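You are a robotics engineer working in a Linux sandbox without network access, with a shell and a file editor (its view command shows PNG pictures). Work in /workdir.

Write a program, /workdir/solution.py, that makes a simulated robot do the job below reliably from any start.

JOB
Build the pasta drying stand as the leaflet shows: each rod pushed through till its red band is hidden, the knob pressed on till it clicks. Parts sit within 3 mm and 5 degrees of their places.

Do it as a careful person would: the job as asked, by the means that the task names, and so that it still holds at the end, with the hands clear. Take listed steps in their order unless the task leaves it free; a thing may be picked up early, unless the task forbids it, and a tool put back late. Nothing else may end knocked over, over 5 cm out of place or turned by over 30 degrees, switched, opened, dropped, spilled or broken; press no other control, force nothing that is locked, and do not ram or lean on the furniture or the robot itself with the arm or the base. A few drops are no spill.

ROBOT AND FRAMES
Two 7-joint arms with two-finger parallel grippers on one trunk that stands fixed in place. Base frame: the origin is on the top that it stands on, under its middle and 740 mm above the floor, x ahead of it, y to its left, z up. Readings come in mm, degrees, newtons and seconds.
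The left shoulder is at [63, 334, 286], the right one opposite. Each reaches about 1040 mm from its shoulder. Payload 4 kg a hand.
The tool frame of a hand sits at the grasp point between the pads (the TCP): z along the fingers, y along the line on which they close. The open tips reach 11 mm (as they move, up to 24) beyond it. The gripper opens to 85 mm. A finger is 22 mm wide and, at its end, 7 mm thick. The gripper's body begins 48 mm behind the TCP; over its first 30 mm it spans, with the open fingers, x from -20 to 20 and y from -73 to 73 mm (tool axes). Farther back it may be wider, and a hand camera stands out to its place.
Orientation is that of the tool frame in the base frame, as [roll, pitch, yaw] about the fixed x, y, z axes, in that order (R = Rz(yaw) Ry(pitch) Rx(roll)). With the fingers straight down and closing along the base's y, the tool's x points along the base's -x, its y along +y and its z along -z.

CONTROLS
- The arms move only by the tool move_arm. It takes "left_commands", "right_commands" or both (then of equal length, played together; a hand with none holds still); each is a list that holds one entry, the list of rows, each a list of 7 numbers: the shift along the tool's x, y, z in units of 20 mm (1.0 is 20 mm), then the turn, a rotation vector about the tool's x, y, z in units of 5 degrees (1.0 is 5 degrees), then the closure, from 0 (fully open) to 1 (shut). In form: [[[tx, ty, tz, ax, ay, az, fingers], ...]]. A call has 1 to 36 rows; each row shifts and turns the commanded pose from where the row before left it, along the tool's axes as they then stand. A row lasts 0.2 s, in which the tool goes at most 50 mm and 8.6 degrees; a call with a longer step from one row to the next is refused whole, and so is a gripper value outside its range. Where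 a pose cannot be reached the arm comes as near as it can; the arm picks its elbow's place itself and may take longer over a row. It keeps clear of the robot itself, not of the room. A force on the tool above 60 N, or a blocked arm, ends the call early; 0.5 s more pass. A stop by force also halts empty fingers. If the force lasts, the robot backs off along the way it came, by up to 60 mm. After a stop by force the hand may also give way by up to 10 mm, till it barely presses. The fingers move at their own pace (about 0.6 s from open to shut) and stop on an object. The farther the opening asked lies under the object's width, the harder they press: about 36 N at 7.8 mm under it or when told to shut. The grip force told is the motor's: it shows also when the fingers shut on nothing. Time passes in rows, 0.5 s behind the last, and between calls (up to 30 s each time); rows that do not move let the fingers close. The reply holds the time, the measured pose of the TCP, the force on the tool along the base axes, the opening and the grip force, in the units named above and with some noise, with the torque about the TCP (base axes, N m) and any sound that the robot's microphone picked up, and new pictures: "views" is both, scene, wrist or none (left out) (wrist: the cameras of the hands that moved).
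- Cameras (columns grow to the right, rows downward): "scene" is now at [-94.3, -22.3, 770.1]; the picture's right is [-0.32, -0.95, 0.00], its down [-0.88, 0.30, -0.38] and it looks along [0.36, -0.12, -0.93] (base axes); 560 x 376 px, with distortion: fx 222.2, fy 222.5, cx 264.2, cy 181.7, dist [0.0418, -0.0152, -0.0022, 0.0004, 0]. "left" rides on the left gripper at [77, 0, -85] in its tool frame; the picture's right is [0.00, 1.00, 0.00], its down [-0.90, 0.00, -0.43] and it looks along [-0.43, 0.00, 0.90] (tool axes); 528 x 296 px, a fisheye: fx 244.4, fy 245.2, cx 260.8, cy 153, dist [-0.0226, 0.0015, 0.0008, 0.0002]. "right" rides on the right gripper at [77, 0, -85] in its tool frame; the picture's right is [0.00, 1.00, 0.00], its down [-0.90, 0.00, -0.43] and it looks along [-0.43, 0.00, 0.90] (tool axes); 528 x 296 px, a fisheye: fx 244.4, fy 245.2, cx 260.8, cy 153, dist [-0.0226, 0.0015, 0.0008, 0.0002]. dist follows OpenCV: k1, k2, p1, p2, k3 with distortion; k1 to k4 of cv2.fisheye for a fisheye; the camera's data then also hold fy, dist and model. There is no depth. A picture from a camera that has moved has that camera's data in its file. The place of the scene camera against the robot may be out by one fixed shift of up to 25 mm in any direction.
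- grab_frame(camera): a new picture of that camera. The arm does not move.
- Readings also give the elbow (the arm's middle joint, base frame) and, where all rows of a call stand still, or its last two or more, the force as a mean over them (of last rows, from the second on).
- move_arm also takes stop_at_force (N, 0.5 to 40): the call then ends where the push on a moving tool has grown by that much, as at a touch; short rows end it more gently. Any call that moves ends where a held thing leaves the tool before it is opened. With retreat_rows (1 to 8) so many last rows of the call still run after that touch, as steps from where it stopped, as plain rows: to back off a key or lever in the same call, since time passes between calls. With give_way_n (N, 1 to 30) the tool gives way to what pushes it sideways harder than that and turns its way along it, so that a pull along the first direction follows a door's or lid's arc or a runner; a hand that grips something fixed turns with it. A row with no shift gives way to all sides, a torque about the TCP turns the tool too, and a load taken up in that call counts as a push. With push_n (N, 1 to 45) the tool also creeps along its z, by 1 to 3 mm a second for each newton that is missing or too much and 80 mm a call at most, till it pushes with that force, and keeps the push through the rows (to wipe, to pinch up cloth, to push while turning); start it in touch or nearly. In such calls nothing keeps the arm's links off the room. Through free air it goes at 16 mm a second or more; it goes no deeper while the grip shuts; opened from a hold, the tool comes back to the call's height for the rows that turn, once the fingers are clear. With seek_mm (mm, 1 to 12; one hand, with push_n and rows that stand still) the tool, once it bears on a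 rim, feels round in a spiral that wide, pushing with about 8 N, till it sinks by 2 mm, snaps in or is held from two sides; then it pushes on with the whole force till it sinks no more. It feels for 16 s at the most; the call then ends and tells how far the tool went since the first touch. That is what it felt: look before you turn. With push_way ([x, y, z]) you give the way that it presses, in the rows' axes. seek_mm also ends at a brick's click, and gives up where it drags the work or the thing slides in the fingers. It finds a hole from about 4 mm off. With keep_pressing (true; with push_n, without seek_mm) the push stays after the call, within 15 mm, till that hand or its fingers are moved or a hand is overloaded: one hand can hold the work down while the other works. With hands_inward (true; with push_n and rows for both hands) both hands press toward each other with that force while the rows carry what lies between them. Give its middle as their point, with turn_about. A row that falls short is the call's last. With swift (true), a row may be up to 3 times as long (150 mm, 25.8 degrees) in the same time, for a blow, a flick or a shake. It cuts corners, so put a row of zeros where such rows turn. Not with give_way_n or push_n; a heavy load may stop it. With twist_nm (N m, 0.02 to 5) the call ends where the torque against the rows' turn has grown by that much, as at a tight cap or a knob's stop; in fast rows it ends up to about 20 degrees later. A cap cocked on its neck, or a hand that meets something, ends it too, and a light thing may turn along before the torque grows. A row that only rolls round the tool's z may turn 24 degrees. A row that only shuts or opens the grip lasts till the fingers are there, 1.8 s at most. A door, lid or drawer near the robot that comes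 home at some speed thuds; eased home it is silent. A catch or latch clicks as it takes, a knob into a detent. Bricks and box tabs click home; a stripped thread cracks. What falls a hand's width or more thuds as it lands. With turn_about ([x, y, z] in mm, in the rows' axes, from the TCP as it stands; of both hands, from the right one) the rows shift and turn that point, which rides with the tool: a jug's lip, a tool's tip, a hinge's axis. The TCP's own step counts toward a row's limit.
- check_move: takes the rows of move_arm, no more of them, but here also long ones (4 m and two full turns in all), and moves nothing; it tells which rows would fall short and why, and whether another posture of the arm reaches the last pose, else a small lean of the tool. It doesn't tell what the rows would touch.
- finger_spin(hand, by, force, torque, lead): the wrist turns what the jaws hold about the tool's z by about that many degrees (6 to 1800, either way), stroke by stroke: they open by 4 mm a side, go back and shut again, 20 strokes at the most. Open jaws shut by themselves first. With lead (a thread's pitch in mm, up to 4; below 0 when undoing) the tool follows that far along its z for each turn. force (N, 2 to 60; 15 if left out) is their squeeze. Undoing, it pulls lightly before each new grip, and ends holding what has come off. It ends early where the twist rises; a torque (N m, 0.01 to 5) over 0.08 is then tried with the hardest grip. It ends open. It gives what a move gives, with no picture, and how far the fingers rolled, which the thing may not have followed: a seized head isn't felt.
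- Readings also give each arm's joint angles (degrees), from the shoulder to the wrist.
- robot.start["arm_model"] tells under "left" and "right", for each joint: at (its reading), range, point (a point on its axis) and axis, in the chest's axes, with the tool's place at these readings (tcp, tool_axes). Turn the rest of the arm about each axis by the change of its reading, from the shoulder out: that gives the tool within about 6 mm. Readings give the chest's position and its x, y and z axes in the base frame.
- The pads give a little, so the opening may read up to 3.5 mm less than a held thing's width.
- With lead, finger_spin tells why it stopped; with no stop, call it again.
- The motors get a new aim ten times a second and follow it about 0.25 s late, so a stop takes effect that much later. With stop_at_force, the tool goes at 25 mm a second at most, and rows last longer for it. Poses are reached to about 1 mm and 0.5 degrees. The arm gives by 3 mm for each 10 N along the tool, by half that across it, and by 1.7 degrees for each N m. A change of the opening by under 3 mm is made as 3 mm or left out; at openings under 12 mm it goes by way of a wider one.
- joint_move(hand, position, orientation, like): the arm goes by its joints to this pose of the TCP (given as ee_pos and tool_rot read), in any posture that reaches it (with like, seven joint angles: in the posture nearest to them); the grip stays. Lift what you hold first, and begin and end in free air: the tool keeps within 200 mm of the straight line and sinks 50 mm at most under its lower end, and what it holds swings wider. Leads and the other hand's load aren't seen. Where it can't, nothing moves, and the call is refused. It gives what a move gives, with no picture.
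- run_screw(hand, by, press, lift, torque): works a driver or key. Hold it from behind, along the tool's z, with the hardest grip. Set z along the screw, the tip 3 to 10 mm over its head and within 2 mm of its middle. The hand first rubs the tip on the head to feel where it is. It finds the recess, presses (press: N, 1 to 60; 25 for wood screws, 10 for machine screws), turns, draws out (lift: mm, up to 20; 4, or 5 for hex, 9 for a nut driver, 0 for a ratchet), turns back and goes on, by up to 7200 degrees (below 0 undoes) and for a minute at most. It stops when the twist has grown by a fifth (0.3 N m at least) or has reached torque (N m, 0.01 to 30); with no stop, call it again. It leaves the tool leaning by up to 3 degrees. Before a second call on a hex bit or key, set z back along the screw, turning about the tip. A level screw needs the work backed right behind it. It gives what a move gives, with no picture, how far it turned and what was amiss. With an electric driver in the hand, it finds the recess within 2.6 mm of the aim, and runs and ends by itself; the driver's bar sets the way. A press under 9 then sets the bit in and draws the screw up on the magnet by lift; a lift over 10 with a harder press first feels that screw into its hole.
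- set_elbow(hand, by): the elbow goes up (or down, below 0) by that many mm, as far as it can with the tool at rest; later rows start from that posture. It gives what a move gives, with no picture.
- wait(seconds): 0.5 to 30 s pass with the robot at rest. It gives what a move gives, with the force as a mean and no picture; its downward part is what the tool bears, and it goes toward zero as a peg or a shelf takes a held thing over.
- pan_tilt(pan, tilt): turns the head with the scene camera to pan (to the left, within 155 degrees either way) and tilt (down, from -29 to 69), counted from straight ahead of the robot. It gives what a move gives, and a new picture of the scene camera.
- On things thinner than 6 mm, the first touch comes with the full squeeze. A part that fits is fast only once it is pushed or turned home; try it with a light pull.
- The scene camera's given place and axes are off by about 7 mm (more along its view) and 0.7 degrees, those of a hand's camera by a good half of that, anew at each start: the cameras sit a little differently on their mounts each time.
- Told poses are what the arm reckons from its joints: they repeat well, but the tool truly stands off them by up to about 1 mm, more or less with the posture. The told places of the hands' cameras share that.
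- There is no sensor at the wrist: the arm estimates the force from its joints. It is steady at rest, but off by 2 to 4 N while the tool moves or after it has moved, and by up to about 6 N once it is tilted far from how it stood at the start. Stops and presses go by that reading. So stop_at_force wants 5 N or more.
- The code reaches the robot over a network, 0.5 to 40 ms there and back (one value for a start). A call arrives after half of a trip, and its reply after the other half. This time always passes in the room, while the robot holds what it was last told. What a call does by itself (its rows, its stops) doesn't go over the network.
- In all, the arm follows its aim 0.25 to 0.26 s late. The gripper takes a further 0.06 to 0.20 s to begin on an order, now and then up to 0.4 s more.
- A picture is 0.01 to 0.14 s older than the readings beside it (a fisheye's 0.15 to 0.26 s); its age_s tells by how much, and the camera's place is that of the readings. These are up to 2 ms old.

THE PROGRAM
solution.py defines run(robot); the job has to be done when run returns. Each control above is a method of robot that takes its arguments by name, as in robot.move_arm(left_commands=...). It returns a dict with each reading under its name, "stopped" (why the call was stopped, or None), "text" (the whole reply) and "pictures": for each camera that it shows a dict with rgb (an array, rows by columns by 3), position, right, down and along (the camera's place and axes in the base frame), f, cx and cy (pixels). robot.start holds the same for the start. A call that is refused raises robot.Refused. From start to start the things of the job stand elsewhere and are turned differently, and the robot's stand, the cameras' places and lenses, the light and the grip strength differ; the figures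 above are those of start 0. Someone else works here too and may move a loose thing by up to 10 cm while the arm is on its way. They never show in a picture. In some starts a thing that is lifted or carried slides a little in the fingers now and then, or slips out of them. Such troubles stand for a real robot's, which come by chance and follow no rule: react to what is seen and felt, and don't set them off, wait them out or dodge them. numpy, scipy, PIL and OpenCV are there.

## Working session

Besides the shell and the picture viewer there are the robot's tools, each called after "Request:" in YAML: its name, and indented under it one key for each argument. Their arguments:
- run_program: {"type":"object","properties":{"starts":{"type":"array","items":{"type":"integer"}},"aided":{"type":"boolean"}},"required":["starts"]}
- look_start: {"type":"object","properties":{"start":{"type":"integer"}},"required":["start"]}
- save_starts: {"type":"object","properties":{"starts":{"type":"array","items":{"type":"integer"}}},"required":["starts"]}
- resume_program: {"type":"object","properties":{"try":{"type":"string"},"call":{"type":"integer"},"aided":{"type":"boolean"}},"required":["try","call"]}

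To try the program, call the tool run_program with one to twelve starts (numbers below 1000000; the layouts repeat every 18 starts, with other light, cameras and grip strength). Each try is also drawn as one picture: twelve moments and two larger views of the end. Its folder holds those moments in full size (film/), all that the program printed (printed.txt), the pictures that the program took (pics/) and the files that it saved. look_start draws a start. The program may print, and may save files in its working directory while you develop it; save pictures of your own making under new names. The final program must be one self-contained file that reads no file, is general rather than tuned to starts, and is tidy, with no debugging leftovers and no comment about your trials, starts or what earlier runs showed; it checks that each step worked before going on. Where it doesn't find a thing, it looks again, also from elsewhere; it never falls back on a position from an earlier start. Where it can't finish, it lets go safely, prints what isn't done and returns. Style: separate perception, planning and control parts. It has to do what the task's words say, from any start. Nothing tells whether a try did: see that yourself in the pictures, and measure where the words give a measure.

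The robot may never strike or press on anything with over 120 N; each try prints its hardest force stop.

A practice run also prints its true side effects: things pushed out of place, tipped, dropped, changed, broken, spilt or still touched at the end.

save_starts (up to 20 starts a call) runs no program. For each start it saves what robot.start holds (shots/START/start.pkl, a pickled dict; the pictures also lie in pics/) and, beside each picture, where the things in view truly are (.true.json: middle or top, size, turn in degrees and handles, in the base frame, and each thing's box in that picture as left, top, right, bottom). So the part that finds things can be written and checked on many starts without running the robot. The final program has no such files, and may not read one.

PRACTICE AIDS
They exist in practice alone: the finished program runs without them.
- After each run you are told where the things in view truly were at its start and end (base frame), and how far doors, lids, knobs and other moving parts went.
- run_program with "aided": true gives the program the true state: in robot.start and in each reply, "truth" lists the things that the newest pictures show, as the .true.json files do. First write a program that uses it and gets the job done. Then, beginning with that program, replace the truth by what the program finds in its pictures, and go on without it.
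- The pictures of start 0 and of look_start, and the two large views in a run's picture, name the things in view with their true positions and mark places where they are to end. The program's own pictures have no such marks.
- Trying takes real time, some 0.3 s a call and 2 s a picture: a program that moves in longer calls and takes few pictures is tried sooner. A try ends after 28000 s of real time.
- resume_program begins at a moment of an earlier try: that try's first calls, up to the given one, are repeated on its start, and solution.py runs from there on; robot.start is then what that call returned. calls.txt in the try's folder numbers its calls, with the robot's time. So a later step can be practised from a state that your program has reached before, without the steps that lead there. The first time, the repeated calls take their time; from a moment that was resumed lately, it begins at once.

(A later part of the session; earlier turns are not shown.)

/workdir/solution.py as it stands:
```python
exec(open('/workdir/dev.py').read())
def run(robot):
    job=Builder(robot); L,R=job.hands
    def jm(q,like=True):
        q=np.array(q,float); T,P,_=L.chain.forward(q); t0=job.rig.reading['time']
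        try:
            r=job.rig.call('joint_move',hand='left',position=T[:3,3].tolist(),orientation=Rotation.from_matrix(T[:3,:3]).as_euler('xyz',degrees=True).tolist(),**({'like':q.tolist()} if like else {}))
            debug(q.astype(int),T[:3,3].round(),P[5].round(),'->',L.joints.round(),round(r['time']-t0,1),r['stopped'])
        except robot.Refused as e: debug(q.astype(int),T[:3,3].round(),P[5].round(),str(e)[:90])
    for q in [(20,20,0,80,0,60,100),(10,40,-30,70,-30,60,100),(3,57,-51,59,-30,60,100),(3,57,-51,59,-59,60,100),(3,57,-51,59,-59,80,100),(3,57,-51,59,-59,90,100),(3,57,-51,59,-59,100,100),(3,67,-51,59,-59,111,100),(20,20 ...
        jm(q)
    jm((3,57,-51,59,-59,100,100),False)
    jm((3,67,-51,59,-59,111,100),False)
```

```bash
cd /workdir && sed -n 291,540p src/h_job.py; cat fake.py
```

```text
    def lay_upper_bar(self):
        world = self.world
        lower, bar = world.the(LowerBar), world.the(UpperBar)
        hand, _, place = self.pick_for_stand(UpperBar)
        on_lower = inverse(lower.pose) @ place

        def measure():
            """The tool pose that has the bar in its place."""
            fit = Fit({bar: GRIPPED, lower: FLAT}, [hand.picture()], 6.0)
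            debug(" upper", d6(inverse(lower.pose @ on_lower) @ hand.pose @ bar.pose), sup(fit, bar), sup(fit, lower))
            if not recognised(fit, bar) or fit.share(lower) < 0.3:
                raise Trouble("the foot bars are not where they were")
            return lower.pose @ on_lower @ inverse(bar.pose)

        self.go(hand, *placing(place @ inverse(bar.pose)), rest=2)
        for _ in range(3):
            for height in (24, 19):
                tool = measure()
                hand.slide(shifted(tool, height * Z), speed=40, rest=2)
            hand.slide(shifted(tool, -Z), speed=10, stop_at_force=8, rest=2)
            try:
                far, turn = separation(measure() @ bar.pose, hand.pose @ bar.pose)
            except Trouble:
                far = turn = np.inf
            if far < 3 and turn < 3:
                self.let_go(hand, 70, 70)
                bar.pose = lower.pose @ on_lower
                world.add(bar)
                return
            hand.slide(shifted(hand.aim, 50 * Z), speed=40, rest=2)
        raise Trouble("the upper foot bar does not go into its notch")

    def line_up(self, hand, views, slack, seat, height):
        """Holds the carried part at this height over its seat.  Returns the tool pose at the seat.

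        slack names the parts to be measured, and seat() gives the pose that the part is to take.
        """
        part = hand.part
        for reach in (8.0, 3.0):
            before = part.pose
            fit = Fit({part: held_slack(part), **slack}, views, reach, among=[part, *self.world.built[2:]])
            debug(" line", d6(part.pose @ inverse(before)), d6(inverse(seat()) @ hand.pose @ part.pose), [sup(fit, p) for p in fit.parts])
            if min(fit.share(each) for each in fit.parts) < 0.25:
                raise Trouble(f"the {part.name} and its place cannot be made out")
            tool = seat() @ inverse(part.pose)
            hand.slide(shifted(tool, height * Z), speed=40, rest=2)
            if reach > 3:
                views = [*views, self.rig.other(hand).picture()]
        self.views = views
        return tool

    def raise_post(self):
        world = self.world
        lower, upper, post = world.the(LowerBar), world.the(UpperBar), world.the(Post)
        hand, _, place = self.pick_for_stand(Post)
        on_upper = inverse(upper.pose) @ place
        self.go(hand, *placing(place @ inverse(post.pose)), rest=2)
        for _ in range(3):
            views = [self.check_hold(hand),
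                     *self.look_from_two_sides(hand, place[:3, 3] + 45 * Z, (35, 45), (200, 230))]
            tool = self.line_up(hand, views, {lower: FLAT, upper: FLAT}, lambda: upper.pose @ on_upper,
                                Post.TENON + 5)
            hand.slide(shifted(tool, -3 * Z), speed=10, stop_at_force=12, rest=2)
            debug(" seated", hand.pose[2, 3] - tool[2, 3], hand.force)
            if hand.pose[2, 3] - tool[2, 3] < 3.5:
                self.let_go(hand, 62, 70)
                post.pose = upper.pose @ on_upper
                world.add(post)
                world.settle_stand()
                self.measure_post([hand.picture(), self.rig.other(hand).picture()], [3, 3, 0.5, 0.3, 0.3, 4], 5.0)
                return
            hand.slide(shifted(tool, LIFT * Z), speed=30, rest=2)
        raise Trouble("the post does not go into its mortise")

    def measure_post(self, views, slack, reach):
        """Measures the post of the stand; the other parts are taken to follow it."""
        world = self.world
        post = world.the(Post)
        seen = copy.copy(post)
        fit = Fit({seen: slack}, views, reach, among=world.built[3:])
        debug(" post", seen.centre - post.centre, d6(seen.pose @ inverse(post.pose))[3:], sup(fit, seen))
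        if fit.share(seen, RIM) < 0.35 or fit.share(seen, HOLLOW) < 0.35:
            raise Trouble("the post does not stand where it should")
        world.move_stand(post, seen.pose)

    def steady_post(self, hole):
        """The left hand takes the post, and turns the stand till this hole faces the right hand."""
        world, hand = self.world, self.left
        post = world.the(Post)

        def turn_needed():
            return wrap(entry_azimuth(world) - azimuth_of((post.pose @ hole)[:3, 2]), 180)

        path = choose_hold(world, hand, hole, turn_needed())
        debug("steady", turn_needed(), path[1][:3, 3], azimuth_of(-path[3][:3, 2]), path[3][2, 2])
        hand.set_opening(HOLD_OPENING, 0)
        self.go(hand, *path, rest=2)
        hold = inverse(path[1]) @ post.pose
        self.measure_post([hand.picture()], [4, 4, 0.5, 0.2, 0.2, 5], 7.0)
        tool = post.pose @ inverse(hold)
        hand.slide(backed(tool, 25), speed=80)
        if hand.slide(tool, speed=25, stop_at_force=6):
            hand.slide(backed(tool, 55))
            raise Trouble("the fingers met something at the post")
        hand.squeeze(post)
        hand.steadying = True
        if not hand.holds(post):
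            raise Trouble("the fingers missed the post")
        hold, turn = inverse(hand.pose) @ post.pose, turn_needed()
        drift = np.clip((world.site - post.centre) * [0.5, 0.5, 0], -1, 1)
        stopped = hand.play([shifted(turned(tool, share * turn * Z, post.centre), share * drift)
                             for share in np.linspace(0, 1, 2 + int(abs(turn) / 2.5))[1:]], rest=2)
        world.move_stand(post, hand.pose @ hold)
        if stopped:
            raise Trouble("the stand does not turn")
        self.measure_post([hand.picture()], [2, 2, 1, 0.5, 0.5, 4], 4.0)

    def rod_pose(self, hole, distance, rise=0.0):
        """The tool pose that has the carried rod so far out of its place in the hole."""
        seat = self.world.the(Post).pose @ hole
        outward = entry_side(seat, entry_azimuth(self.world))
        return threaded(seat[:3, 3] + distance * outward + rise * Z, outward, self.right.part.pose)

    def measure_rod(self, views, reach):
        """Measures the carried rod together with the post."""
        world, rod = self.world, self.right.part
        post = world.the(Post)
        seen, before = copy.copy(post), rod.pose
        fit = Fit({seen: [1.5, 1.5, 1, 0.4, 0.4, 1], rod: held_slack(rod)}, views, reach,
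                  among=[seen, rod, *world.built[3:]])
        debug(" rod", d6(rod.pose @ inverse(before)), sup(fit, rod), "|", sup(fit, seen))
        world.move_stand(post, seen.pose)
        return fit.share(rod) > 0.45

    def thread_rod(self, hole):
        """Brings the carried rod's tip through the hole."""
        hand, rod = self.right, self.right.part
        for _ in range(3):
            hand.slide(self.rod_pose(hole, 215, 42), speed=100, rest=2)
            views = [self.check_hold(hand), self.left.picture()]
            try_pivots(rod, views[1:], np.arange(-24, 24.1, 0.75))
            seen = self.measure_rod(views, 5.0)
            for distance in (200, 177):
                if seen:
                    hand.slide(self.rod_pose(hole, distance), speed=60, rest=2)
                    views.append(self.left.picture())
                    seen = self.measure_rod(views, 3.0)
            self.views = views
            if not seen:
                continue
            hand.slide(self.rod_pose(hole, 174), speed=20)
            if not (hand.slide(self.rod_pose(hole, 158), speed=8, stop_at_force=6)
                    or hand.slide(self.rod_pose(hole, 90), speed=25, stop_at_force=9, rest=2)):
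                self.world.the(Post).filled += 1
                if self.measure_rod([hand.picture(), self.left.picture()], 4.0):
                    return
                self.world.the(Post).filled -= 1
            hand.slide(self.rod_pose(hole, 200), speed=25)
        raise Trouble("the rod does not go into its hole")

    def centre_rod(self, hole):
        """Pushes the rod on till its band is hidden, and lets go of it."""
        world, hand, rod = self.world, self.right, self.right.part
        seat = world.the(Post).pose @ hole
        outward, tool = entry_side(seat, entry_azimuth(world)), self.rod_pose(hole, 0)
        for _ in range(4):
            hand.slide(tool, speed=25, stop_at_force=14, rest=1)
            debug(" home", tool[:3, :3].T @ hand.force, (hand.pose[:3, 3] - tool[:3, 3]) @ outward)
            tool = hand.aim
            self.let_go(hand, 32, 80)
            if rod in world.loose:
                world.add(rod)
            self.views = [hand.picture(), self.left.picture()]
            short, beyond = (band_showing(view, seat[:3, 3], way * outward, ())
                             for view, way in zip(self.views, (1, -1)))
            debug(" band", short, beyond)
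            error = (short or 0) - (beyond or 0)
            if abs(error) < 1.7:
                return
            hand.slide(backed(tool, 25), speed=80)
            hand.slide(tool, speed=25, stop_at_force=6)
            hand.squeeze(rod)
            tool = shifted(tool, -error * outward)
        self.let_go(hand, 32, 80)
        print("A rod's band could not be hidden altogether.")

    def add_rod(self):
        world = self.world
        hole = Post.holes[len(world.built) - 3]
        self.clear_site()
        self.pick_for_stand(Rod)
        outward = heading(entry_azimuth(world))
        seated = threaded(apply(world.the(Post).pose, hole[:3, 3]), outward, self.right.part.pose)
        self.go(self.right, shifted(seated, 255 * outward + 45 * Z), shifted(seated, 200 * outward), seated,
                backed(seated, 80))
        self.steady_post(hole)
        self.thread_rod(hole)
        self.centre_rod(hole)
        self.release_post()

    def press_knob(self):
        world = self.world
        post, knob = world.the(Post), world.the(Knob)
        hand, _, place = self.pick_for_stand(Knob)
        self.go(hand, *placing(place @ inverse(knob.pose)))
        hand.slide(shifted(place @ inverse(knob.pose), 34 * Z), speed=60, rest=2)
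        views = [self.check_hold(hand), *self.look_from_two_sides(hand, place[:3, 3] - 5 * Z, (15, 28), (170, 200))]

        def seat():
            return frame(apply(post.pose, KNOB_ON_POST[:3, 3]), Z, (hand.pose @ knob.pose)[:3, 0])

        tool = self.line_up(hand, views, {post: [3, 3, 1, 0.2, 0.2, 0.5]}, seat, Post.PIN + 5)
        for height in (16, 13, 10, 8, 6, 4, 2, 0, -2, -4, -6, -8):
            stopped = hand.slide(shifted(tool, height * Z), speed=8, stop_at_force=35, rest=2)
            debug(height, stopped, hand.force, hand.pose[:3, 3] - tool[:3, 3], self.rig.clicks)
            if stopped or self.rig.clicks:
                break
        self.let_go(hand, 60, 70)
        self.views += [hand.picture(), self.rig.other(hand).picture()]
        world.add(knob)

    def build(self):
        """Does the steps in their order.  After a trouble it lets go, looks again and goes on."""
        world = self.world
        steps = [self.lay_lower_bar, self.lay_upper_bar, self.raise_post, *[self.add_rod] * 9, self.press_knob]
        troubles, informed = 0, False
        while len(world.built) < len(steps) and troubles < 5:
            try:
                if not informed:
                    self.search() if world.site is not None else self.survey()
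                    informed = True
                steps[len(world.built)]()
                debug_step(self)
                troubles, world.tried = 0, []
            except Trouble as trouble:
                print(f"At part {len(world.built) + 1} of {len(steps)}: {trouble}.")
                debug_trouble(self)
                troubles, informed = troubles + 1, False
                self.free_hands()
        for hand in self.hands:
            self.park(hand)
        print("The stand is built." if len(world.built) == len(steps) else "Not done.")


def run(robot):
    Builder(robot).build()
# kinematic stand-in for the robot: tests planning and control flow, with perfect perception
src=open('/workdir/dev.py').read(); exec(src)
VERB=False
class Refused(Exception): pass
class FakeRobot:
    Refused=Refused
    def __init__(s,n):
        s.start=pickle.load(open(f'shots/{n}/start.pkl','rb')); s.r={k:v for k,v in s.start.items() if k!='pictures'}
        s.ch={k:Chain(s.start,k) for k in ('left','right')}; s.q={k:np.array(s.start[k+'_joint angles'],float) for k in s.ch}
        s.T={k:s.ch[k].forward(s.q[k])[0] for k in s.ch}; s.w={k:85. for k in s.ch}; s.t=0; s.calls=0; s.pics=0; s.swings=0; s.job=None; s.low=[]
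        s.start=s.reply()
    def reply(s,stopped=None):
        r=dict(s.r); s.calls+=1
        for k in s.ch:
            r[k+'_ee_pos']=s.T[k][:3,3]; r[k+'_tool_rot']=Rotation.from_matrix(s.T[k][:3,:3]).as_euler('xyz',degrees=True); r[k+'_joint angles']=s.q[k]; r[k+'_gripper_width']=s.w[k]
        r['stopped']=stopped; r['text']=''; r['time']=round(s.t,1); return r
    def move_arm(s,**k):
        side='left' if 'left_commands' in k else 'right'; stopped=None
        for row in k[side+'_commands'][0]:
            assert np.linalg.norm(row[:3])<=2.5 and np.linalg.norm(row[3:6])<=1.72,row
            T=s.T[side]@pose(np.array(row[:3])*20,rotation(np.array(row[3:6])*5)); q=s.ch[side].follow(s.q[side],T)
            if q is None or s.ch[side].room(q)<0: stopped='short'; break
            s.T[side],s.q[side]=T,q; s.t+=0.2; s.w[side]=85*(1-row[6])
        s.t+=0.5; r=s.reply(stopped)
        if k.get('stop_at_force',0)>20: r['text']='click'
        return r
    def joint_move(s,hand,position,orientation,like):
        T=pose(position,Rotation.from_euler('xyz',orientation,degrees=True).as_matrix()); q=s.ch[hand].follow(np.array(like),T)
        s.t+=np.abs(q-s.q[hand]).max()/20+0.5; s.T[hand],s.q[hand]=T,q; s.swings+=1; return s.reply()
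class FakeFit:
    def __init__(s,slack,views,*a,**k): s.parts=list(slack); s.support={p:np.full((5,2),20.) for p in slack}
    def share(s,*a): return 0.9
def fake_picture(h):
    h.rig.robot.pics+=1; return types.SimpleNamespace(eye=(h.pose@CAMERA)[:3,3],tools={x.side:x.pose for x in h.rig.hands},camera=h.camera)
Fit=FakeFit; Hand.picture=fake_picture; Hand.holds=lambda s,p: True
try_pivots=lambda *a:None; band_showing=lambda *a:0.0; best_views=lambda v,*a:v
def _sq(s,p): s.set_opening(p.width,4)
Hand.squeeze=_sq
debug_step=lambda j:None
def debug_trouble(j):
    if VERB: traceback.print_exc()
_debug=debug
def debug(*a):
    if VERB or a[0] in ('site','aside') or a[0]=='take' and (a[1]!='rod' or a[4]>8): _debug('  ',*a)
def fake_job(n):
    R=FakeRobot(n); job=Builder(R); w=job.world
    P,g=pickle.load(open(f'tmp/world{n}.pkl','rb'))
    def survey():
        job.overview(); w.ground.__dict__.update(g); w.loose=[globals()[k](T) for k,T in P]
        w.ground.to_border=Raster.distance((w.ground.to_fixture==0)|~w.ground.area|Raster.under(BASES)|Raster.under(w.the(Post).capsules_at(w.the(Post).pose)[0],8))
    job.survey=survey; job.search=job.overview
    return job
if __name__=='__main__':
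  VERB='-v' in sys.argv
  for n in [int(a) for a in sys.argv[1:] if a!='-v']:
    job=fake_job(n); t0=time.time(); print('LAYOUT',n); job.build(); R=job.rig.robot
    print('  time',round(R.t),'calls',R.calls,'pics',R.pics,'swings',R.swings,'cpu',round(time.time()-t0))
```

```bash
cd /workdir && nproc && export OMP_NUM_THREADS=1 OPENBLAS_NUM_THREADS=1 && (timeout 560 python3 fake.py 0 1 3 4 5 6 7 8 9 > tmp/fakeA.txt 2>&1 & timeout 560 python3 fake.py 10 11 12 13 14 15 16 17 > tmp/fakeB.txt 2>&1; wait); cat tmp/fakeA.txt tmp/fakeB.txt
```

```text
2
LAYOUT 0
   site [ 366. -165.    0.]
   aside rod [360.  30.   6.]
   take lower foot bar left [ 212. -261.   15.] 0.0 74 38.1
   take upper foot bar left [193.  -4.  15.] 0.0 74 59.4
   take post right [319. 162.  27.] 3.0 62 84.2
   take rod right [ 245. -760.    8.] 9.31 36 525.7
   take knob left [408.  67.  17.] 4.5 60 571.4
  HEARD click 611.0
The stand is built.
  time 624 calls 288 pics 143 swings 2 cpu 21
LAYOUT 1
   site [240.   6.   0.]
   aside knob [300. 258.  17.]
   take knob left [231. 151.  17.] 1.75 60 19.0
   aside rod [ 216. -510.    6.]
   take lower foot bar right [311.  64.  15.] 0.0 74 67.9
   take upper foot bar left [140. 488.  15.] 7.2 74 95.1
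   take post left [267. 411.  27.] 3.0 62 132.7
At part 4 of 13: the left arm has no free path to [199.  -6. 240.].
   take knob left [300. 258.  17.] 1.6 60 631.1
  HEARD click 670.5
The stand is built.
  time 682 calls 326 pics 155 swings 9 cpu 28
LAYOUT 3
   site [243. -81.   0.]
   take lower foot bar left [ 221. -181.   15.] 0.0 74 19.0
   take upper foot bar right [270.  72.  15.] 0.0 74 41.1
   take post left [318. 162.  27.] 0.0 62 74.2
   take knob left [ 363. -292.   16.] 1.6 60 518.9
  HEARD click 565.3
The stand is built.
  time 582 calls 283 pics 139 swings 7 cpu 24
LAYOUT 4
   site [282. -90.   0.]
   aside rod [ 192. -798.    6.]
   take lower foot bar left [ 180. -238.   15.] 0.0 74 39.7
   take upper foot bar right [194.  30.  15.] 0.0 60 63.2
   take post left [218. 162.  27.] 3.0 62 96.3
   take knob left [   7. -171.   16.] 1.5 60 544.1
  HEARD click 582.0
The stand is built.
  time 597 calls 289 pics 143 swings 5 cpu 25
LAYOUT 5
   site [306. -18.   0.]
   take lower foot bar left [243. -49.  15.] 0.0 74 18.6
   take upper foot bar right [275. 165.  15.] 0.0 74 40.1
   take post left [267. 263.  27.] 3.6 62 71.2
   take knob right [ 334. -253.   17.] 4.5 60 507.3
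  HEARD click 550.1
The stand is built.
  time 562 calls 274 pics 139 swings 1 cpu 18
LAYOUT 6
   site [282. -90.   0.]
   aside knob [300. 294.  17.]
   take knob left [169. -22.  18.] 1.5 60 18.4
   take lower foot bar left [ 193. -134.   15.] 0.0 74 38.1
   take upper foot bar right [276. 127.  15.] 0.0 74 61.6
   take post left [218. 212.  27.] 4.8 62 93.9
   take rod right [ 243. -245.    7.] 13.96 36 498.7
   take knob left [300. 294.  17.] 1.6 60 542.6
  HEARD click 584.5
The stand is built.
  time 600 calls 286 pics 143 swings 0 cpu 26
LAYOUT 7
   site [ 279. -120.    0.]
   aside knob [ 360. -366.   17.]
   take knob left [ 299. -192.   17.] 1.7 60 18.6
   take lower foot bar left [ 171. -208.   15.] 0.0 74 41.8
   take upper foot bar right [211.  33.  15.] 0.0 74 68.1
   take post left [217. 162.  27.] 3.0 62 101.2
   take knob left [ 360. -366.   17.] 1.6 60 538.8
  HEARD click 581.8
The stand is built.
  time 595 calls 290 pics 143 swings 4 cpu 40
LAYOUT 8
   site [ 330. -201.    0.]
   aside knob [372.  54.  17.]
   take knob left [ 359. -155.   17.] 1.5 60 18.4
   take lower foot bar left [ 164. -233.   15.] 0.0 74 37.7
   take upper foot bar left [235.  -3.  15.] 0.0 74 57.2
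   take post left [268. 161.  27.] 0.0 62 82.8
   take rod right [ 259. -755.    7.] 9.72 36 494.2
   take knob left [372.  54.  17.] 1.5 60 538.5
  HEARD click 581.3
The stand is built.
  time 590 calls 287 pics 143 swings 5 cpu 33
LAYOUT 9
   site [294. -21.   0.]
   aside knob [408. 210.  17.]
   take knob left [279. 198.  18.] 1.5 60 27.1
   aside rod [228. 150.   6.]
   take lower foot bar left [232.  38.  15.] 2.0 74 67.1
   take upper foot bar right [314. 289.  15.] 0.0 74 92.2
   take post left [270. 410.  28.] 3.0 62 125.1
   take knob left [408. 210.  17.] 1.5 60 598.5
At part 13 of 13: the right arm has no free path to [219.   2. 405.].
   take knob left [408. 210.  17.] 4.14 60 663.8
  HEARD click 701.1
The stand is built.
  time 720 calls 327 pics 156 swings 6 cpu 36
LAYOUT 10
   site [279. -90.   0.]
   aside knob [360. 246.  17.]
   take knob right [319. -64.  17.] 1.5 60 18.4
   aside rod [ 264. -750.    6.]
   take rod right [ 248. -238.    6.] 10.1 36 40.8
   take lower foot bar left [ 360. -248.   15.] 0.0 74 66.6
   take upper foot bar right [181.  79.  15.] 0.0 74 90.3
   take post left [218. 162.  27.] 3.0 62 126.6
   aside rod [ 276. -318.    6.]
At part 12 of 13: the left arm has no free path to [ 239. -293.   90.].
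   aside rod [ 276. -318.    6.]
   take knob left [360. 246.  17.] 1.6 60 661.9
  HEARD click 706.1
The stand is built.
  time 719 calls 336 pics 159 swings 3 cpu 56
LAYOUT 11
   site [282. -99.   0.]
   take lower foot bar left [  77. -160.   15.] 0.0 74 19.0
   take upper foot bar right [196.  38.  15.] 0.0 74 40.9
   take post left [219. 163.  27.] 3.0 62 73.0
   take rod right [ 202. -656.   19.] 9.6 36 466.3
   take knob left [ 240. -363.   17.] 1.5 60 511.0
At part 13 of 13: the left arm has no free path to [ 241. -346.  114.].
   take knob left [ 240. -363.   17.] 10.5 60 538.3
  HEARD click 583.0
The stand is built.
  time 594 calls 285 pics 145 swings 4 cpu 38
LAYOUT 12
   site [279. -84.   0.]
   aside upper foot bar [264. 258.  15.]
   take upper foot bar right [287. -37.  15.] 2.0 74 19.0
   take lower foot bar left [ 102. -227.   15.] 0.0 74 42.4
At part 1 of 13: the left arm has no free path to [ 146. -226.  115.].
   take lower foot bar left [ 102. -227.   15.] 2.0 74 72.7
   take upper foot bar right [264. 258.  15.] 0.0 74 92.4
   take post left [217. 162.  27.] 3.0 62 121.9
   take knob left [ 352. -309.   17.] 4.5 60 557.9
At part 13 of 13: the right arm has no free path to [201. -75. 405.].
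   take knob left [ 352. -309.   17.] 13.5 60 633.2
  HEARD click 677.3
The stand is built.
  time 689 calls 321 pics 158 swings 7 cpu 30
LAYOUT 13
   site [294.  18.   0.]
   take lower foot bar right [178.  75.  15.] 0.0 74 18.4
   take upper foot bar left [407. 106.  15.] 0.0 74 41.5
   take post left [269. 411.  27.] 3.0 62 68.6
   take rod right [ 274. -138.    7.] 14.26 36 475.8
   take knob left [348. 481.  18.] 1.5 60 519.9
  HEARD click 565.7
The stand is built.
  time 577 calls 278 pics 139 swings 0 cpu 22
LAYOUT 14
   site [ 282. -192.    0.]
   aside rod [264. -18.   6.]
   take lower foot bar left [ 183. -241.   15.] 0.0 74 38.7
   take upper foot bar right [272.  92.  15.] 0.0 60 62.4
   take post left [217. 162.  27.] 3.0 62 95.3
   aside knob [180.  54.  17.]
   take knob right [ 97. -41.  17.] 15.86 60 558.0
   take knob right [180.  54.  17.] 1.6 60 588.8
  HEARD click 622.9
The stand is built.
  time 638 calls 304 pics 147 swings 7 cpu 51
LAYOUT 15
   site [ 312. -159.    0.]
   aside knob [384.  90.  17.]
   take knob left [ 323. -135.   17.] 1.65 60 18.8
   take lower foot bar left [ 307. -294.   15.] 0.0 74 39.9
   take upper foot bar right [255.  36.  15.] 0.0 74 65.6
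   take post left [268. 212.  27.] 0.0 62 97.7
   take knob left [384.  90.  17.] 1.6 60 538.5
  HEARD click 577.6
The stand is built.
  time 590 calls 283 pics 143 swings 0 cpu 20
LAYOUT 16
   site [ 279. -102.    0.]
   aside knob [ 348. -354.   17.]
   take knob right [313. -98.  17.] 1.78 52 18.8
   aside rod [252. 102.   6.]
   take lower foot bar left [ 156. -182.   15.] 0.0 74 63.5
   take upper foot bar right [236.  30.  15.] 0.0 74 87.2
   take post left [220. 162.  27.] 3.0 62 120.3
   take knob right [ 348. -354.   17.] 1.5 60 564.5
  HEARD click 608.9
The stand is built.
  time 619 calls 301 pics 146 swings 6 cpu 29
LAYOUT 17
   site [240. -24.   0.]
   aside rod [ 372. -234.    6.]
   aside upper foot bar [264. 258.  15.]
   take upper foot bar right [347. -45.  15.] 0.0 74 36.7
   take lower foot bar left [ 187. -203.   15.] 0.0 74 63.5
   take upper foot bar right [264. 258.  15.] 0.0 74 93.3
   take post left [218. 161.  27.] 3.0 62 126.2
   take knob left [  97. -217.   17.] 1.68 60 586.8
  HEARD click 626.3
The stand is built.
  time 641 calls 307 pics 147 swings 8 cpu 30
```

```bash
cd /workdir && echo "exec(open('/workdir/dev.py').read())" > solution.py
```

```text
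(no output)
```

Request:
run_program:
  starts: [3,5,6,13]

```text
start 3: the program ran to its end; ended at 719 s after 444 calls; force stops 0; side effects: none; picture: runs/022_start3/film.png
truly, at the start (base frame, mm): lower foot bar middle [222.0, -181.0, 15.0], turned -70.0 degrees; upper foot bar middle [270.0, 72.0, 15.0], turned -7.0 degrees; drilled post middle [319.0, 162.0, 27.0], turned 90.0 degrees; drying rod middle [325.0, -657.0, 18.0], turned 180.0 degrees; drying rod middle [325.0, -626.0, 18.0], turned -180.0 degrees; drying rod middle [325.0, -597.0, 18.0], turned -180.0 degrees; drying rod middle [325.0, -568.0, 18.0], turned -180.0 degrees; drying rod middle [325.0, -541.0, 18.0], turned 180.0 degrees; drying rod middle [325.0, -512.0, 18.0], turned 180.0 degrees; drying rod middle [325.0, -483.0, 18.0], turned 180.0 degrees; drying rod middle [325.0, -454.0, 18.0], turned 180.0 degrees; drying rod middle [325.0, -425.0, 18.0], turned -180.0 degrees; acorn knob middle [367.0, -293.0, 17.0], turned -21.0 degrees
truly, at the end (base frame, mm): lower foot bar middle [240.0, -62.0, 15.0], turned -25.0 degrees; upper foot bar middle [240.0, -62.0, 15.0], turned 65.0 degrees; drilled post middle [240.0, -62.0, 174.0], turned -27.0 degrees; drying rod middle [241.0, -62.0, 271.0], turned 93.0 degrees; drying rod middle [241.0, -62.0, 291.0], turned -67.0 degrees; drying rod middle [240.0, -62.0, 311.0], turned 133.0 degrees; drying rod middle [239.0, -65.0, 251.0], turned 73.0 degrees; drying rod middle [240.0, -63.0, 231.0], turned 53.0 degrees; drying rod middle [241.0, -62.0, 211.0], turned 33.0 degrees; drying rod middle [241.0, -62.0, 171.0], turned -7.0 degrees; drying rod middle [239.0, -63.0, 191.0], turned 12.0 degrees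; drying rod middle [241.0, -62.0, 151.0], turned -27.0 degrees; acorn knob middle [240.0, -62.0, 353.0], turned 34.0 degrees
5 7/7 11.2
steady -20.77 [241.47 -68.13 331.16] 172.79 -0.64
 post [-0.15  1.45  0.11] [-0.01 -0.03 -0.04] 38/54 28/28
 post [-0.54  1.68  0.4 ] [-0.26 -0.03  1.02] 31/49 28/28
 hold [ 1.36 -0.09 -1.15  0.09 -2.87 -0.32] 11/24 7/7 11.2
pivot 3.75 41.4
 rod [ 1.83 -0.65 -2.26  0.13  1.28  0.59] 71/105 8/10 3/10 | 41/62 28/28
 rod [ 1.28  0.3  -1.87 -0.02  0.26 -0.03] 151/181 14/15 5/20 | 70/103 56/56
 rod [ 0.15  0.01 -0.58 -0.    0.06 -0.02] 225/258 15/16 13/30 | 105/154 84/84
 rod [ 0.33 -0.43 -0.22  0.   -0.15 -0.14] 63/85 14/14 10/10 | 37/55 14/14
 home [ 0.78 -0.65 -0.22] 0.36
 band 0.0 0.0
== step 11 done at 589.2 cpu 52
take rod right [ 326. -591.   21.] 0.0 36 589.2
check rod [ 0.98 -1.18  0.51] 60/60 7/7 10/10
 hold [-0.04  0.64  0.56 -0.1  -0.76  0.11] 11/18 7/7 11.2
steady -21.2 [235.11 -67.   337.01] 172.79 -0.64
 post [0.21 1.61 0.07] [-0.02 -0.04 -0.25] 41/49 14/14
 post [-1.12  1.8   0.51] [-0.07 -0.03  4.25] 33/49 14/14
 hold [ 2.34 -0.04 -2.82  0.03 -2.03 -0.08] 10/20 7/7 11.2
pivot 3.75 27.09
 rod [-0.53 -0.62  2.6   0.03 -1.65  0.26] 54/75 7/7 5/10 | 35/51 14/14
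 rod [-0.95 -0.45  1.04  0.09 -0.05 -0.17] 125/157 9/12 10/20 | 74/105 28/28
 rod [-0.22 -0.18  0.27  0.03 -0.03 -0.04] 189/234 9/13 13/30 | 103/151 42/42
 rod [ 0.57  0.01 -0.58 -0.01  0.23  0.1 ] 61/79 14/16 8/10 | 36/57
 home [1.9  0.56 0.86] -1.51
 band 0.0 0.0
== step 12 done at 635.4 cpu 53
take knob left [ 363. -292.   17.] 1.66 60 635.4
check knob [ 0.5   1.29 -0.03] 40/42
 hold [ 0.27  0.26  0.42 -4.79 -1.63  1.53] 27/35 33.6
 hold [ 0.41 -0.03 -0.36  0.24  1.19 -1.05] 20/38 33.6
 view [  74.27 -173.25   51.67]
 view [-185.11  -25.77   51.47]
 line [ 0.36 -0.06 -0.17  1.86 -1.48  1.38] [ 1.64 -0.23 34.56 -1.11 -0.56 -0.01] ['86/118', '67/133']
 line [ 0.12 -0.07  0.08  1.03 -0.27 -1.25] [ 0.59 -1.93 19.69  0.62 -0.24  0.  ] ['128/155', '104/180']
16 None [-0.3  0.2 -1.1] [-0.18 -0.44 15.43] 0
13 None [-0.4  0.7 -1.5] [ 0.02 -0.64 13.03] 0
10 None [ 0.   0.8 -1.6] [-0.08 -0.64  9.33] 0
8 None [-0.9  1.3 -1.5] [ 0.02 -0.34  7.83] 0
6 None [-1.   1.4 -1.4] [ 0.12 -0.24  5.73] 0
4 None [-0.5  1.2 -1. ] [ 0.12 -0.04  4.23] 0
2 None [-0.3  1.6  4.3] [ 0.02 -0.24  3.83] 0
0 None [-0.2  1.8  9.2] [ 0.02 -0.14  3.73] 0
-2 None [-0.4  1.3 11.4] [ 0.12 -0.04  3.33] 0
  HEARD heard: snap 699.1
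-4 None [-1.1  1.6 14. ] [-0.28 -0.34  2.43] 0
-6 None [-0.8  1.7 18. ] [-0.38 -0.44  2.13] 0
-8 None [-1.2  2.4 18. ] [-0.38 -0.54  0.53] 0
== step 13 done at 705.6 cpu 63
The stand is built.

start 5: the program crashed; ended at 160 s after 71 calls; force stops 0; side effects: none; picture: runs/022_start5/film.png
truly, at the start (base frame, mm): lower foot bar middle [243.0, -50.0, 15.0], turned -112.0 degrees; upper foot bar middle [275.0, 165.0, 15.0], turned 4.0 degrees; drilled post middle [269.0, 262.0, 27.0], turned 90.0 degrees; drying rod middle [162.0, -658.0, 6.0], turned 22.0 degrees; drying rod middle [275.0, -526.0, 18.0], turned -180.0 degrees; drying rod middle [275.0, -497.0, 18.0], turned -180.0 degrees; drying rod middle [211.0, -468.0, 16.0], turned 0.0 degrees; drying rod middle [275.0, -441.0, 18.0], turned 180.0 degrees; drying rod middle [275.0, -412.0, 18.0], turned 180.0 degrees; drying rod middle [275.0, -383.0, 18.0], turned 180.0 degrees; drying rod middle [275.0, -354.0, 18.0], turned 180.0 degrees; drying rod middle [275.0, -325.0, 18.0], turned 180.0 degrees; acorn knob middle [335.0, -257.0, 17.0], turned -67.0 degrees
truly, at the end (base frame, mm): lower foot bar middle [309.0, -19.0, 15.0], turned 158.0 degrees; upper foot bar middle [308.0, -18.0, 15.0], turned 68.0 degrees; drilled post middle [308.0, -18.0, 174.0], turned 158.0 degrees; drying rod middle [162.0, -658.0, 6.0], turned 22.0 degrees; drying rod middle [275.0, -526.0, 18.0], turned -180.0 degrees; drying rod middle [275.0, -497.0, 18.0], turned -180.0 degrees; drying rod middle [211.0, -468.0, 16.0], turned 0.0 degrees; drying rod middle [275.0, -441.0, 18.0], turned 180.0 degrees; drying rod middle [275.0, -412.0, 18.0], turned 180.0 degrees; drying rod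 middle [275.0, -383.0, 18.0], turned 180.0 degrees; drying rod middle [275.0, -354.0, 18.0], turned 180.0 degrees; drying rod middle [275.0, -325.0, 18.0], turned 180.0 degrees; acorn knob middle [335.0, -257.0, 17.0], turned -67.0 degrees
 [('lower', 242, -49, 15, 0.92), ('upper', 274, 166, 15, 0.82), ('post', 267, 264, 27, 0.92), ('rod', 276, -440, 17, 0.97), ('rod', 212, -468, 16, 0.97), ('rod', 276, -324, 17, 0.95), ('rod', 276, -526, 19, 0.95), ('rod', 276, -497, 18, 0.95), ('rod', 276, -411, 17, 0.93), ('rod', 276, -353, 17, 0.92), ('rod', 276, -382, 17, 0.9), ('rod', 164, -658, 8, 0.87), ('knob', 335, -253, 17, 0.98)]
site [309. -18.   0.]
take lower foot bar left [242. -49.  15.] 0.0 74 21.8
check lower foot bar [ 0.31  1.21 -0.  ] 77/89 28/28
 hold [ 0.06  0.51  0.94  0.26 -0.02 -0.18] 56/66 13/28 50.1
 hold [ 1.87  0.39  0.14  0.1   0.32 -0.04] 62/66 11/28 50.1
check lower foot bar [ 0.06  0.91 -0.  ] 75/88 28/28
== step 1 done at 70.2 cpu 29
take upper foot bar right [274. 166.  15.] 0.0 74 70.2
check upper foot bar [ 1.65 -1.87  0.  ] 73/89 27/28
 hold [ 0.85  0.33  2.64  0.02  0.69 -0.16] 50/71 18/28 50.1
 upper [-0.68  0.97 65.93 -0.24  0.44 -0.24] 38/63 10/28 88/117 0/28
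 upper [-0.24  0.37 23.77 -0.4   0.18 -0.25] 47/64 28/28 89/117 9/28
 upper [ 0.45  1.73  1.09  0.44 -0.73  0.16] 38/62 28/28 95/117 6/28
== step 2 done at 104.2 cpu 30
take post left [267. 264.  27.] 3.6 62 104.2
check post [0.42 0.04 0.09] 101/111 12/20 70/70
 hold [-0.8   1.14  1.02 -0.38  0.51 -0.1 ] 52/61 56/56 37.6
  swing left [-11.  69. -31. 111. -63.  77. 165.] None
 hold [ 0.06  0.63 -0.7   5.11  2.7   0.7 ] 43/59 55/56 36.8
 view [  86.43 -136.4   118.36]
 view [-159.86   -4.53  118.26]
 line [-1.02 -1.36 -0.7  -0.05  0.17  0.23] [-3.51  5.5  64.32  2.78 -0.53  5.01] ['124/152 37/60 55/56', '115/195 2/56', '183/257 56/56']
 line [ 0.22 -0.01 -0.05  0.05  0.02 -0.08] [ 0.38  0.09 32.79 -0.15 -0.05  0.09] ['178/212 58/90 63/68', '167/280 5/80', '263/380 68/70']
 seated 0.59 [ 1.4 -1.6  6.4]
 post [-1.38  0.68  0.36] [ 0.02  0.02 -0.32] 136/175 1/42 84/95
== step 3 done at 160.0 cpu 35
Traceback (most recent call last):
  File "/workdir/tmp/all.py", line 2411, in run
    Builder(robot).build()
    ~~~~~~~~~~~~~~~~~~~~^^
  File "/workdir/tmp/all.py", line 2398, in build
    debug_step(self)
    ~~~~~~~~~~^^^^^^
  File "<string>", line 25, in debug_step
  File "<string>", line 29, in _dump
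_pickle.PicklingError: Can't pickle <class '<run_path>.Builder'>: import of module '<run_path>' failed

start 6: the program ran to its end; ended at 1292 s after 751 calls; force stops 2, the hardest at 74 N; side effects: none; picture: runs/022_start6/film.png
truly, at the start (base frame, mm): lower foot bar middle [193.0, -135.0, 15.0], turned 160.0 degrees; upper foot bar middle [276.0, 126.0, 15.0], turned 172.0 degrees; drilled post middle [219.0, 212.0, 27.0], turned 90.0 degrees; drying rod middle [225.0, -607.0, 18.0], turned 180.0 degrees; drying rod middle [225.0, -577.0, 18.0], turned 180.0 degrees; drying rod middle [225.0, -548.0, 18.0], turned 180.0 degrees; drying rod middle [225.0, -519.0, 18.0], turned 180.0 degrees; drying rod middle [241.0, -695.0, 6.0], turned -5.0 degrees; drying rod middle [225.0, -462.0, 18.0], turned 180.0 degrees; drying rod middle [225.0, -433.0, 18.0], turned 180.0 degrees; drying rod middle [225.0, -404.0, 18.0], turned 180.0 degrees; drying rod middle [242.0, -245.0, 6.0], turned -2.0 degrees; acorn knob middle [165.0, -21.0, 17.0], turned 155.0 degrees
truly, at the end (base frame, mm): lower foot bar middle [274.0, -53.0, 15.0], turned 146.0 degrees; upper foot bar middle [274.0, -53.0, 15.0], turned -124.0 degrees; drilled post middle [274.0, -53.0, 174.0], turned -36.0 degrees; drying rod middle [274.0, -52.0, 151.0], turned -36.0 degrees; drying rod middle [275.0, -53.0, 171.0], turned -16.0 degrees; drying rod middle [271.0, -54.0, 211.0], turned 24.0 degrees; drying rod middle [269.0, -53.0, 191.0], turned 4.0 degrees; drying rod middle [275.0, -50.0, 251.0], turned 66.0 degrees; drying rod middle [270.0, -57.0, 231.0], turned 45.0 degrees; drying rod middle [274.0, -51.0, 271.0], turned 85.0 degrees; drying rod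 middle [274.0, -52.0, 291.0], turned 105.0 degrees; drying rod middle [274.0, -53.0, 311.0], turned -55.0 degrees; acorn knob middle [274.0, -53.0, 353.0], turned 57.0 degrees
0.42  0.78  0.08 -0.15 -0.2 ] 207/253 14/27 25/30 | 121/169 84/84
 rod [ 0.81 -0.39 -0.88  0.04  0.25  0.1 ] 60/88 14/15 10/10 | 43/63 14/14
 home [-0.14 -1.27  0.2 ] -0.91
 band 0.0 0.0
== step 11 done at 1117.6 cpu 90
take rod right [ 243. -248.    7.] 3.71 36 1117.6
check rod [-1.81 -1.15 -0.5 ] 69/71 7/7 10/10
  opening 0.0
At part 12 of 13: the fingers missed the rod.
== TROUBLE 10 at 1129.8
feet [-1.02 -0.    0.   -0.01 -0.01  0.86] 456/481
found [('rod', 298, -287, 7, 0.96), ('knob', 294, 291, 17, 0.97)]
take rod right [ 298. -287.    7.] 3.59 36 1155.7
check rod [ 0.15 -0.81  0.04] 71/71 7/7 10/10
 hold [-0.48  0.36  0.7  -0.08  0.51  0.05] 22/30 7/7 11.5
steady -21.43 [266.03 -56.52 337.02] 167.22 -0.64
 post [2.14 1.45 0.08] [-0.06 -0.03 -2.43] 41/52 14/14
 post [-0.8   1.84  0.65] [-0.2   0.08  1.67] 33/48 14/14
 hold [ 1.29  0.03 -2.32 -0.   -2.41 -0.03] 10/24 7/7 11.5
pivot 3.0 34.87
 rod [-1.02 -0.72  2.73  0.15 -1.31  0.06] 51/76 7/7 4/10 | 52/72 14/14
 rod [-0.52 -0.03  0.36  0.   -0.05  0.24] 119/154 8/8 5/20 | 87/123 28/28
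 rod [-0.19  0.08  0.16 -0.02 -0.01  0.02] 186/229 8/8 7/30 | 123/169 42/42
 rod [-0.06 -0.21 -0.08  0.05 -0.18  0.03] 55/88 14/14 9/10 | 43/66
 home [-1.   -0.47 -1.41] 0.95
 band 0.0 0.0
== step 12 done at 1209.3 cpu 96
take knob left [294. 291.  17.] 1.65 60 1209.3
check knob [-1.56  0.38 -0.36] 38/38
 hold [ 0.69 -0.03 -0.34  0.61  1.81  0.01] 18/30 33.1
 hold [ 1.42  0.37  0.52 -7.21  3.29  0.85] 17/31 32.8
 view [-196.93   13.82   54.56]
  swing right [120.  25.  32.  84.  39.  99.   7.] None
  swing right [115.  32.  26.  84.  39. 107. -48.] None
 view [-81.74 160.41  97.83]
 line [ 0.96 -0.04  0.13  2.35 -2.14  1.72] [ 0.24 -0.66 36.26  0.52  1.26 -0.01] ['59/98', '119/163 4/30']
 line [ 0.04  0.05 -0.16  0.47  0.76  2.51] [ 0.68 -0.27 20.53 -2.32  0.62  0.01] ['76/128', '177/244 8/60']
16 None [-3.1 -0.6  5.6] [ 0.48  0.44 16.11] 0
13 None [-3.7 -1.1  6.5] [ 0.08  0.34 13.51] 0
10 None [-2.8 -1.7  6.1] [ 0.28 -0.06  9.91] 0
8 None [-2.5 -1.3  6.8] [0.28 0.24 8.51] 0
6 None [-2.7 -1.2  6.2] [ 0.38 -0.26  6.31] 0
4 None [-3.1 -1.1  8.7] [ 0.18 -0.46  5.31] 0
2 None [-2.5 -0.9 13.3] [ 0.18 -0.26  4.91] 0
0 None [-2.6 -0.5 15.8] [ 0.18 -0.76  4.81] 0
-2 None [-2.2 -1.  19.9] [ 0.18 -0.46  4.61] 0
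  HEARD heard: snap 1273.8
-4 None [-1.9 -0.7 22.8] [-0.02 -0.86  3.51] 0
-6 None [-1.3 -1.  26. ] [-0.52 -0.66  3.41] 0
-8 None [-2.2  0.  28.3] [-0.32 -1.06  2.51] 0
== step 13 done at 1280.2 cpu 102
The stand is built.

start 13: the program crashed; ended at 59 s after 20 calls; force stops 0; side effects: ps foot is still touched; picture: runs/022_start13/film.png
truly, at the start (base frame, mm): lower foot bar middle [178.0, 75.0, 15.0], turned -73.0 degrees; upper foot bar middle [408.0, 107.0, 15.0], turned -75.0 degrees; drilled post middle [269.0, 412.0, 27.0], turned 90.0 degrees; drying rod middle [275.0, -407.0, 18.0], turned 180.0 degrees; drying rod middle [275.0, -377.0, 18.0], turned 180.0 degrees; drying rod middle [275.0, -348.0, 18.0], turned 180.0 degrees; drying rod middle [225.0, -510.0, 6.0], turned -160.0 degrees; drying rod middle [275.0, -291.0, 18.0], turned 180.0 degrees; drying rod middle [275.0, -262.0, 18.0], turned 180.0 degrees; drying rod middle [275.0, -233.0, 18.0], turned 180.0 degrees; drying rod middle [275.0, -204.0, 18.0], turned 180.0 degrees; drying rod middle [275.0, -138.0, 6.0], turned 4.0 degrees; acorn knob middle [351.0, 479.0, 17.0], turned -51.0 degrees
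truly, at the end (base frame, mm): lower foot bar middle [177.0, 74.0, 79.0], turned -73.0 degrees; upper foot bar middle [408.0, 107.0, 15.0], turned -75.0 degrees; drilled post middle [269.0, 412.0, 27.0], turned 90.0 degrees; drying rod middle [275.0, -407.0, 18.0], turned 180.0 degrees; drying rod middle [275.0, -377.0, 18.0], turned 180.0 degrees; drying rod middle [275.0, -348.0, 18.0], turned 180.0 degrees; drying rod middle [225.0, -510.0, 6.0], turned -160.0 degrees; drying rod middle [275.0, -291.0, 18.0], turned 180.0 degrees; drying rod middle [275.0, -262.0, 18.0], turned 180.0 degrees; drying rod middle [275.0, -233.0, 18.0], turned 180.0 degrees; drying rod middle [275.0, -204.0, 18.0], turned 180.0 degrees; drying rod middle [275.0, -138.0, 6.0], turned 4.0 degrees; acorn knob middle [351.0, 479.0, 17.0], turned -51.0 degrees
found [('lower', 178, 74, 15, 0.88), ('upper', 408, 105, 15, 0.88), ('post', 268, 411, 26, 0.91), ('rod', 274, -406, 17, 0.97), ('rod', 274, -261, 17, 0.96), ('rod', 224, -511, 6, 0.96), ('rod', 275, -204, 17, 0.96), ('rod', 274, -232, 17, 0.95), ('rod', 274, -376, 17, 0.94), ('rod', 274, -290, 17, 0.94), ('rod', 274, -347, 16, 0.94), ('rod', 275, -138, 6, 0.94), ('knob', 349, 482, 17, 0.93)]
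site [297.  18.   0.]
take lower foot bar right [178.  74.  15.] 0.0 74 21.6
check lower foot bar [-0.05  0.69 -0.  ] 75/86 28/28
 hold [-0.23  0.19  2.01 -0.12  0.08 -0.06] 55/55 7/28 49.9
At part 1 of 13: the lower foot bar has slipped.
== TROUBLE 1 at 58.9
Traceback (most recent call last):
  File "/workdir/tmp/all.py", line 2397, in build
    steps[len(world.built)]()
    ~~~~~~~~~~~~~~~~~~~~~~~^^
  File "/workdir/tmp/all.py", line 2163, in lay_lower_bar
    self.set_down(*self.pick_for_stand(LowerBar))
                   ~~~~~~~~~~~~~~~~~~~^^^^^^^^^^
  File "/workdir/tmp/all.py", line 2137, in pick_for_stand
    self.take(*plan[:2])
    ~~~~~~~~~^^^^^^^^^^^
  File "/workdir/tmp/all.py", line 2049, in take
    self.check_hold(hand)
    ~~~~~~~~~~~~~~~^^^^^^
  File "/workdir/tmp/all.py", line 2058, in check_hold
    raise Trouble(f"the {part.name} has slipped")
<run_path>.Trouble: the lower foot bar has slipped

During handling of the above exception, another exception occurred:

Traceback (most recent call last):
  File "/workdir/tmp/all.py", line 2411, in run
    Builder(robot).build()
    ~~~~~~~~~~~~~~~~~~~~^^
  File "/workdir/tmp/all.py", line 2402, in build
    debug_trouble(self)
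    ~~~~~~~~~~~~~^^^^^^
  File "<string>", line 32, in debug_trouble
  File "<string>", line 29, in _dump
_pickle.PicklingError: Can't pickle <class '<run_path>.Builder'>: import of module '<run_path>' failed
```

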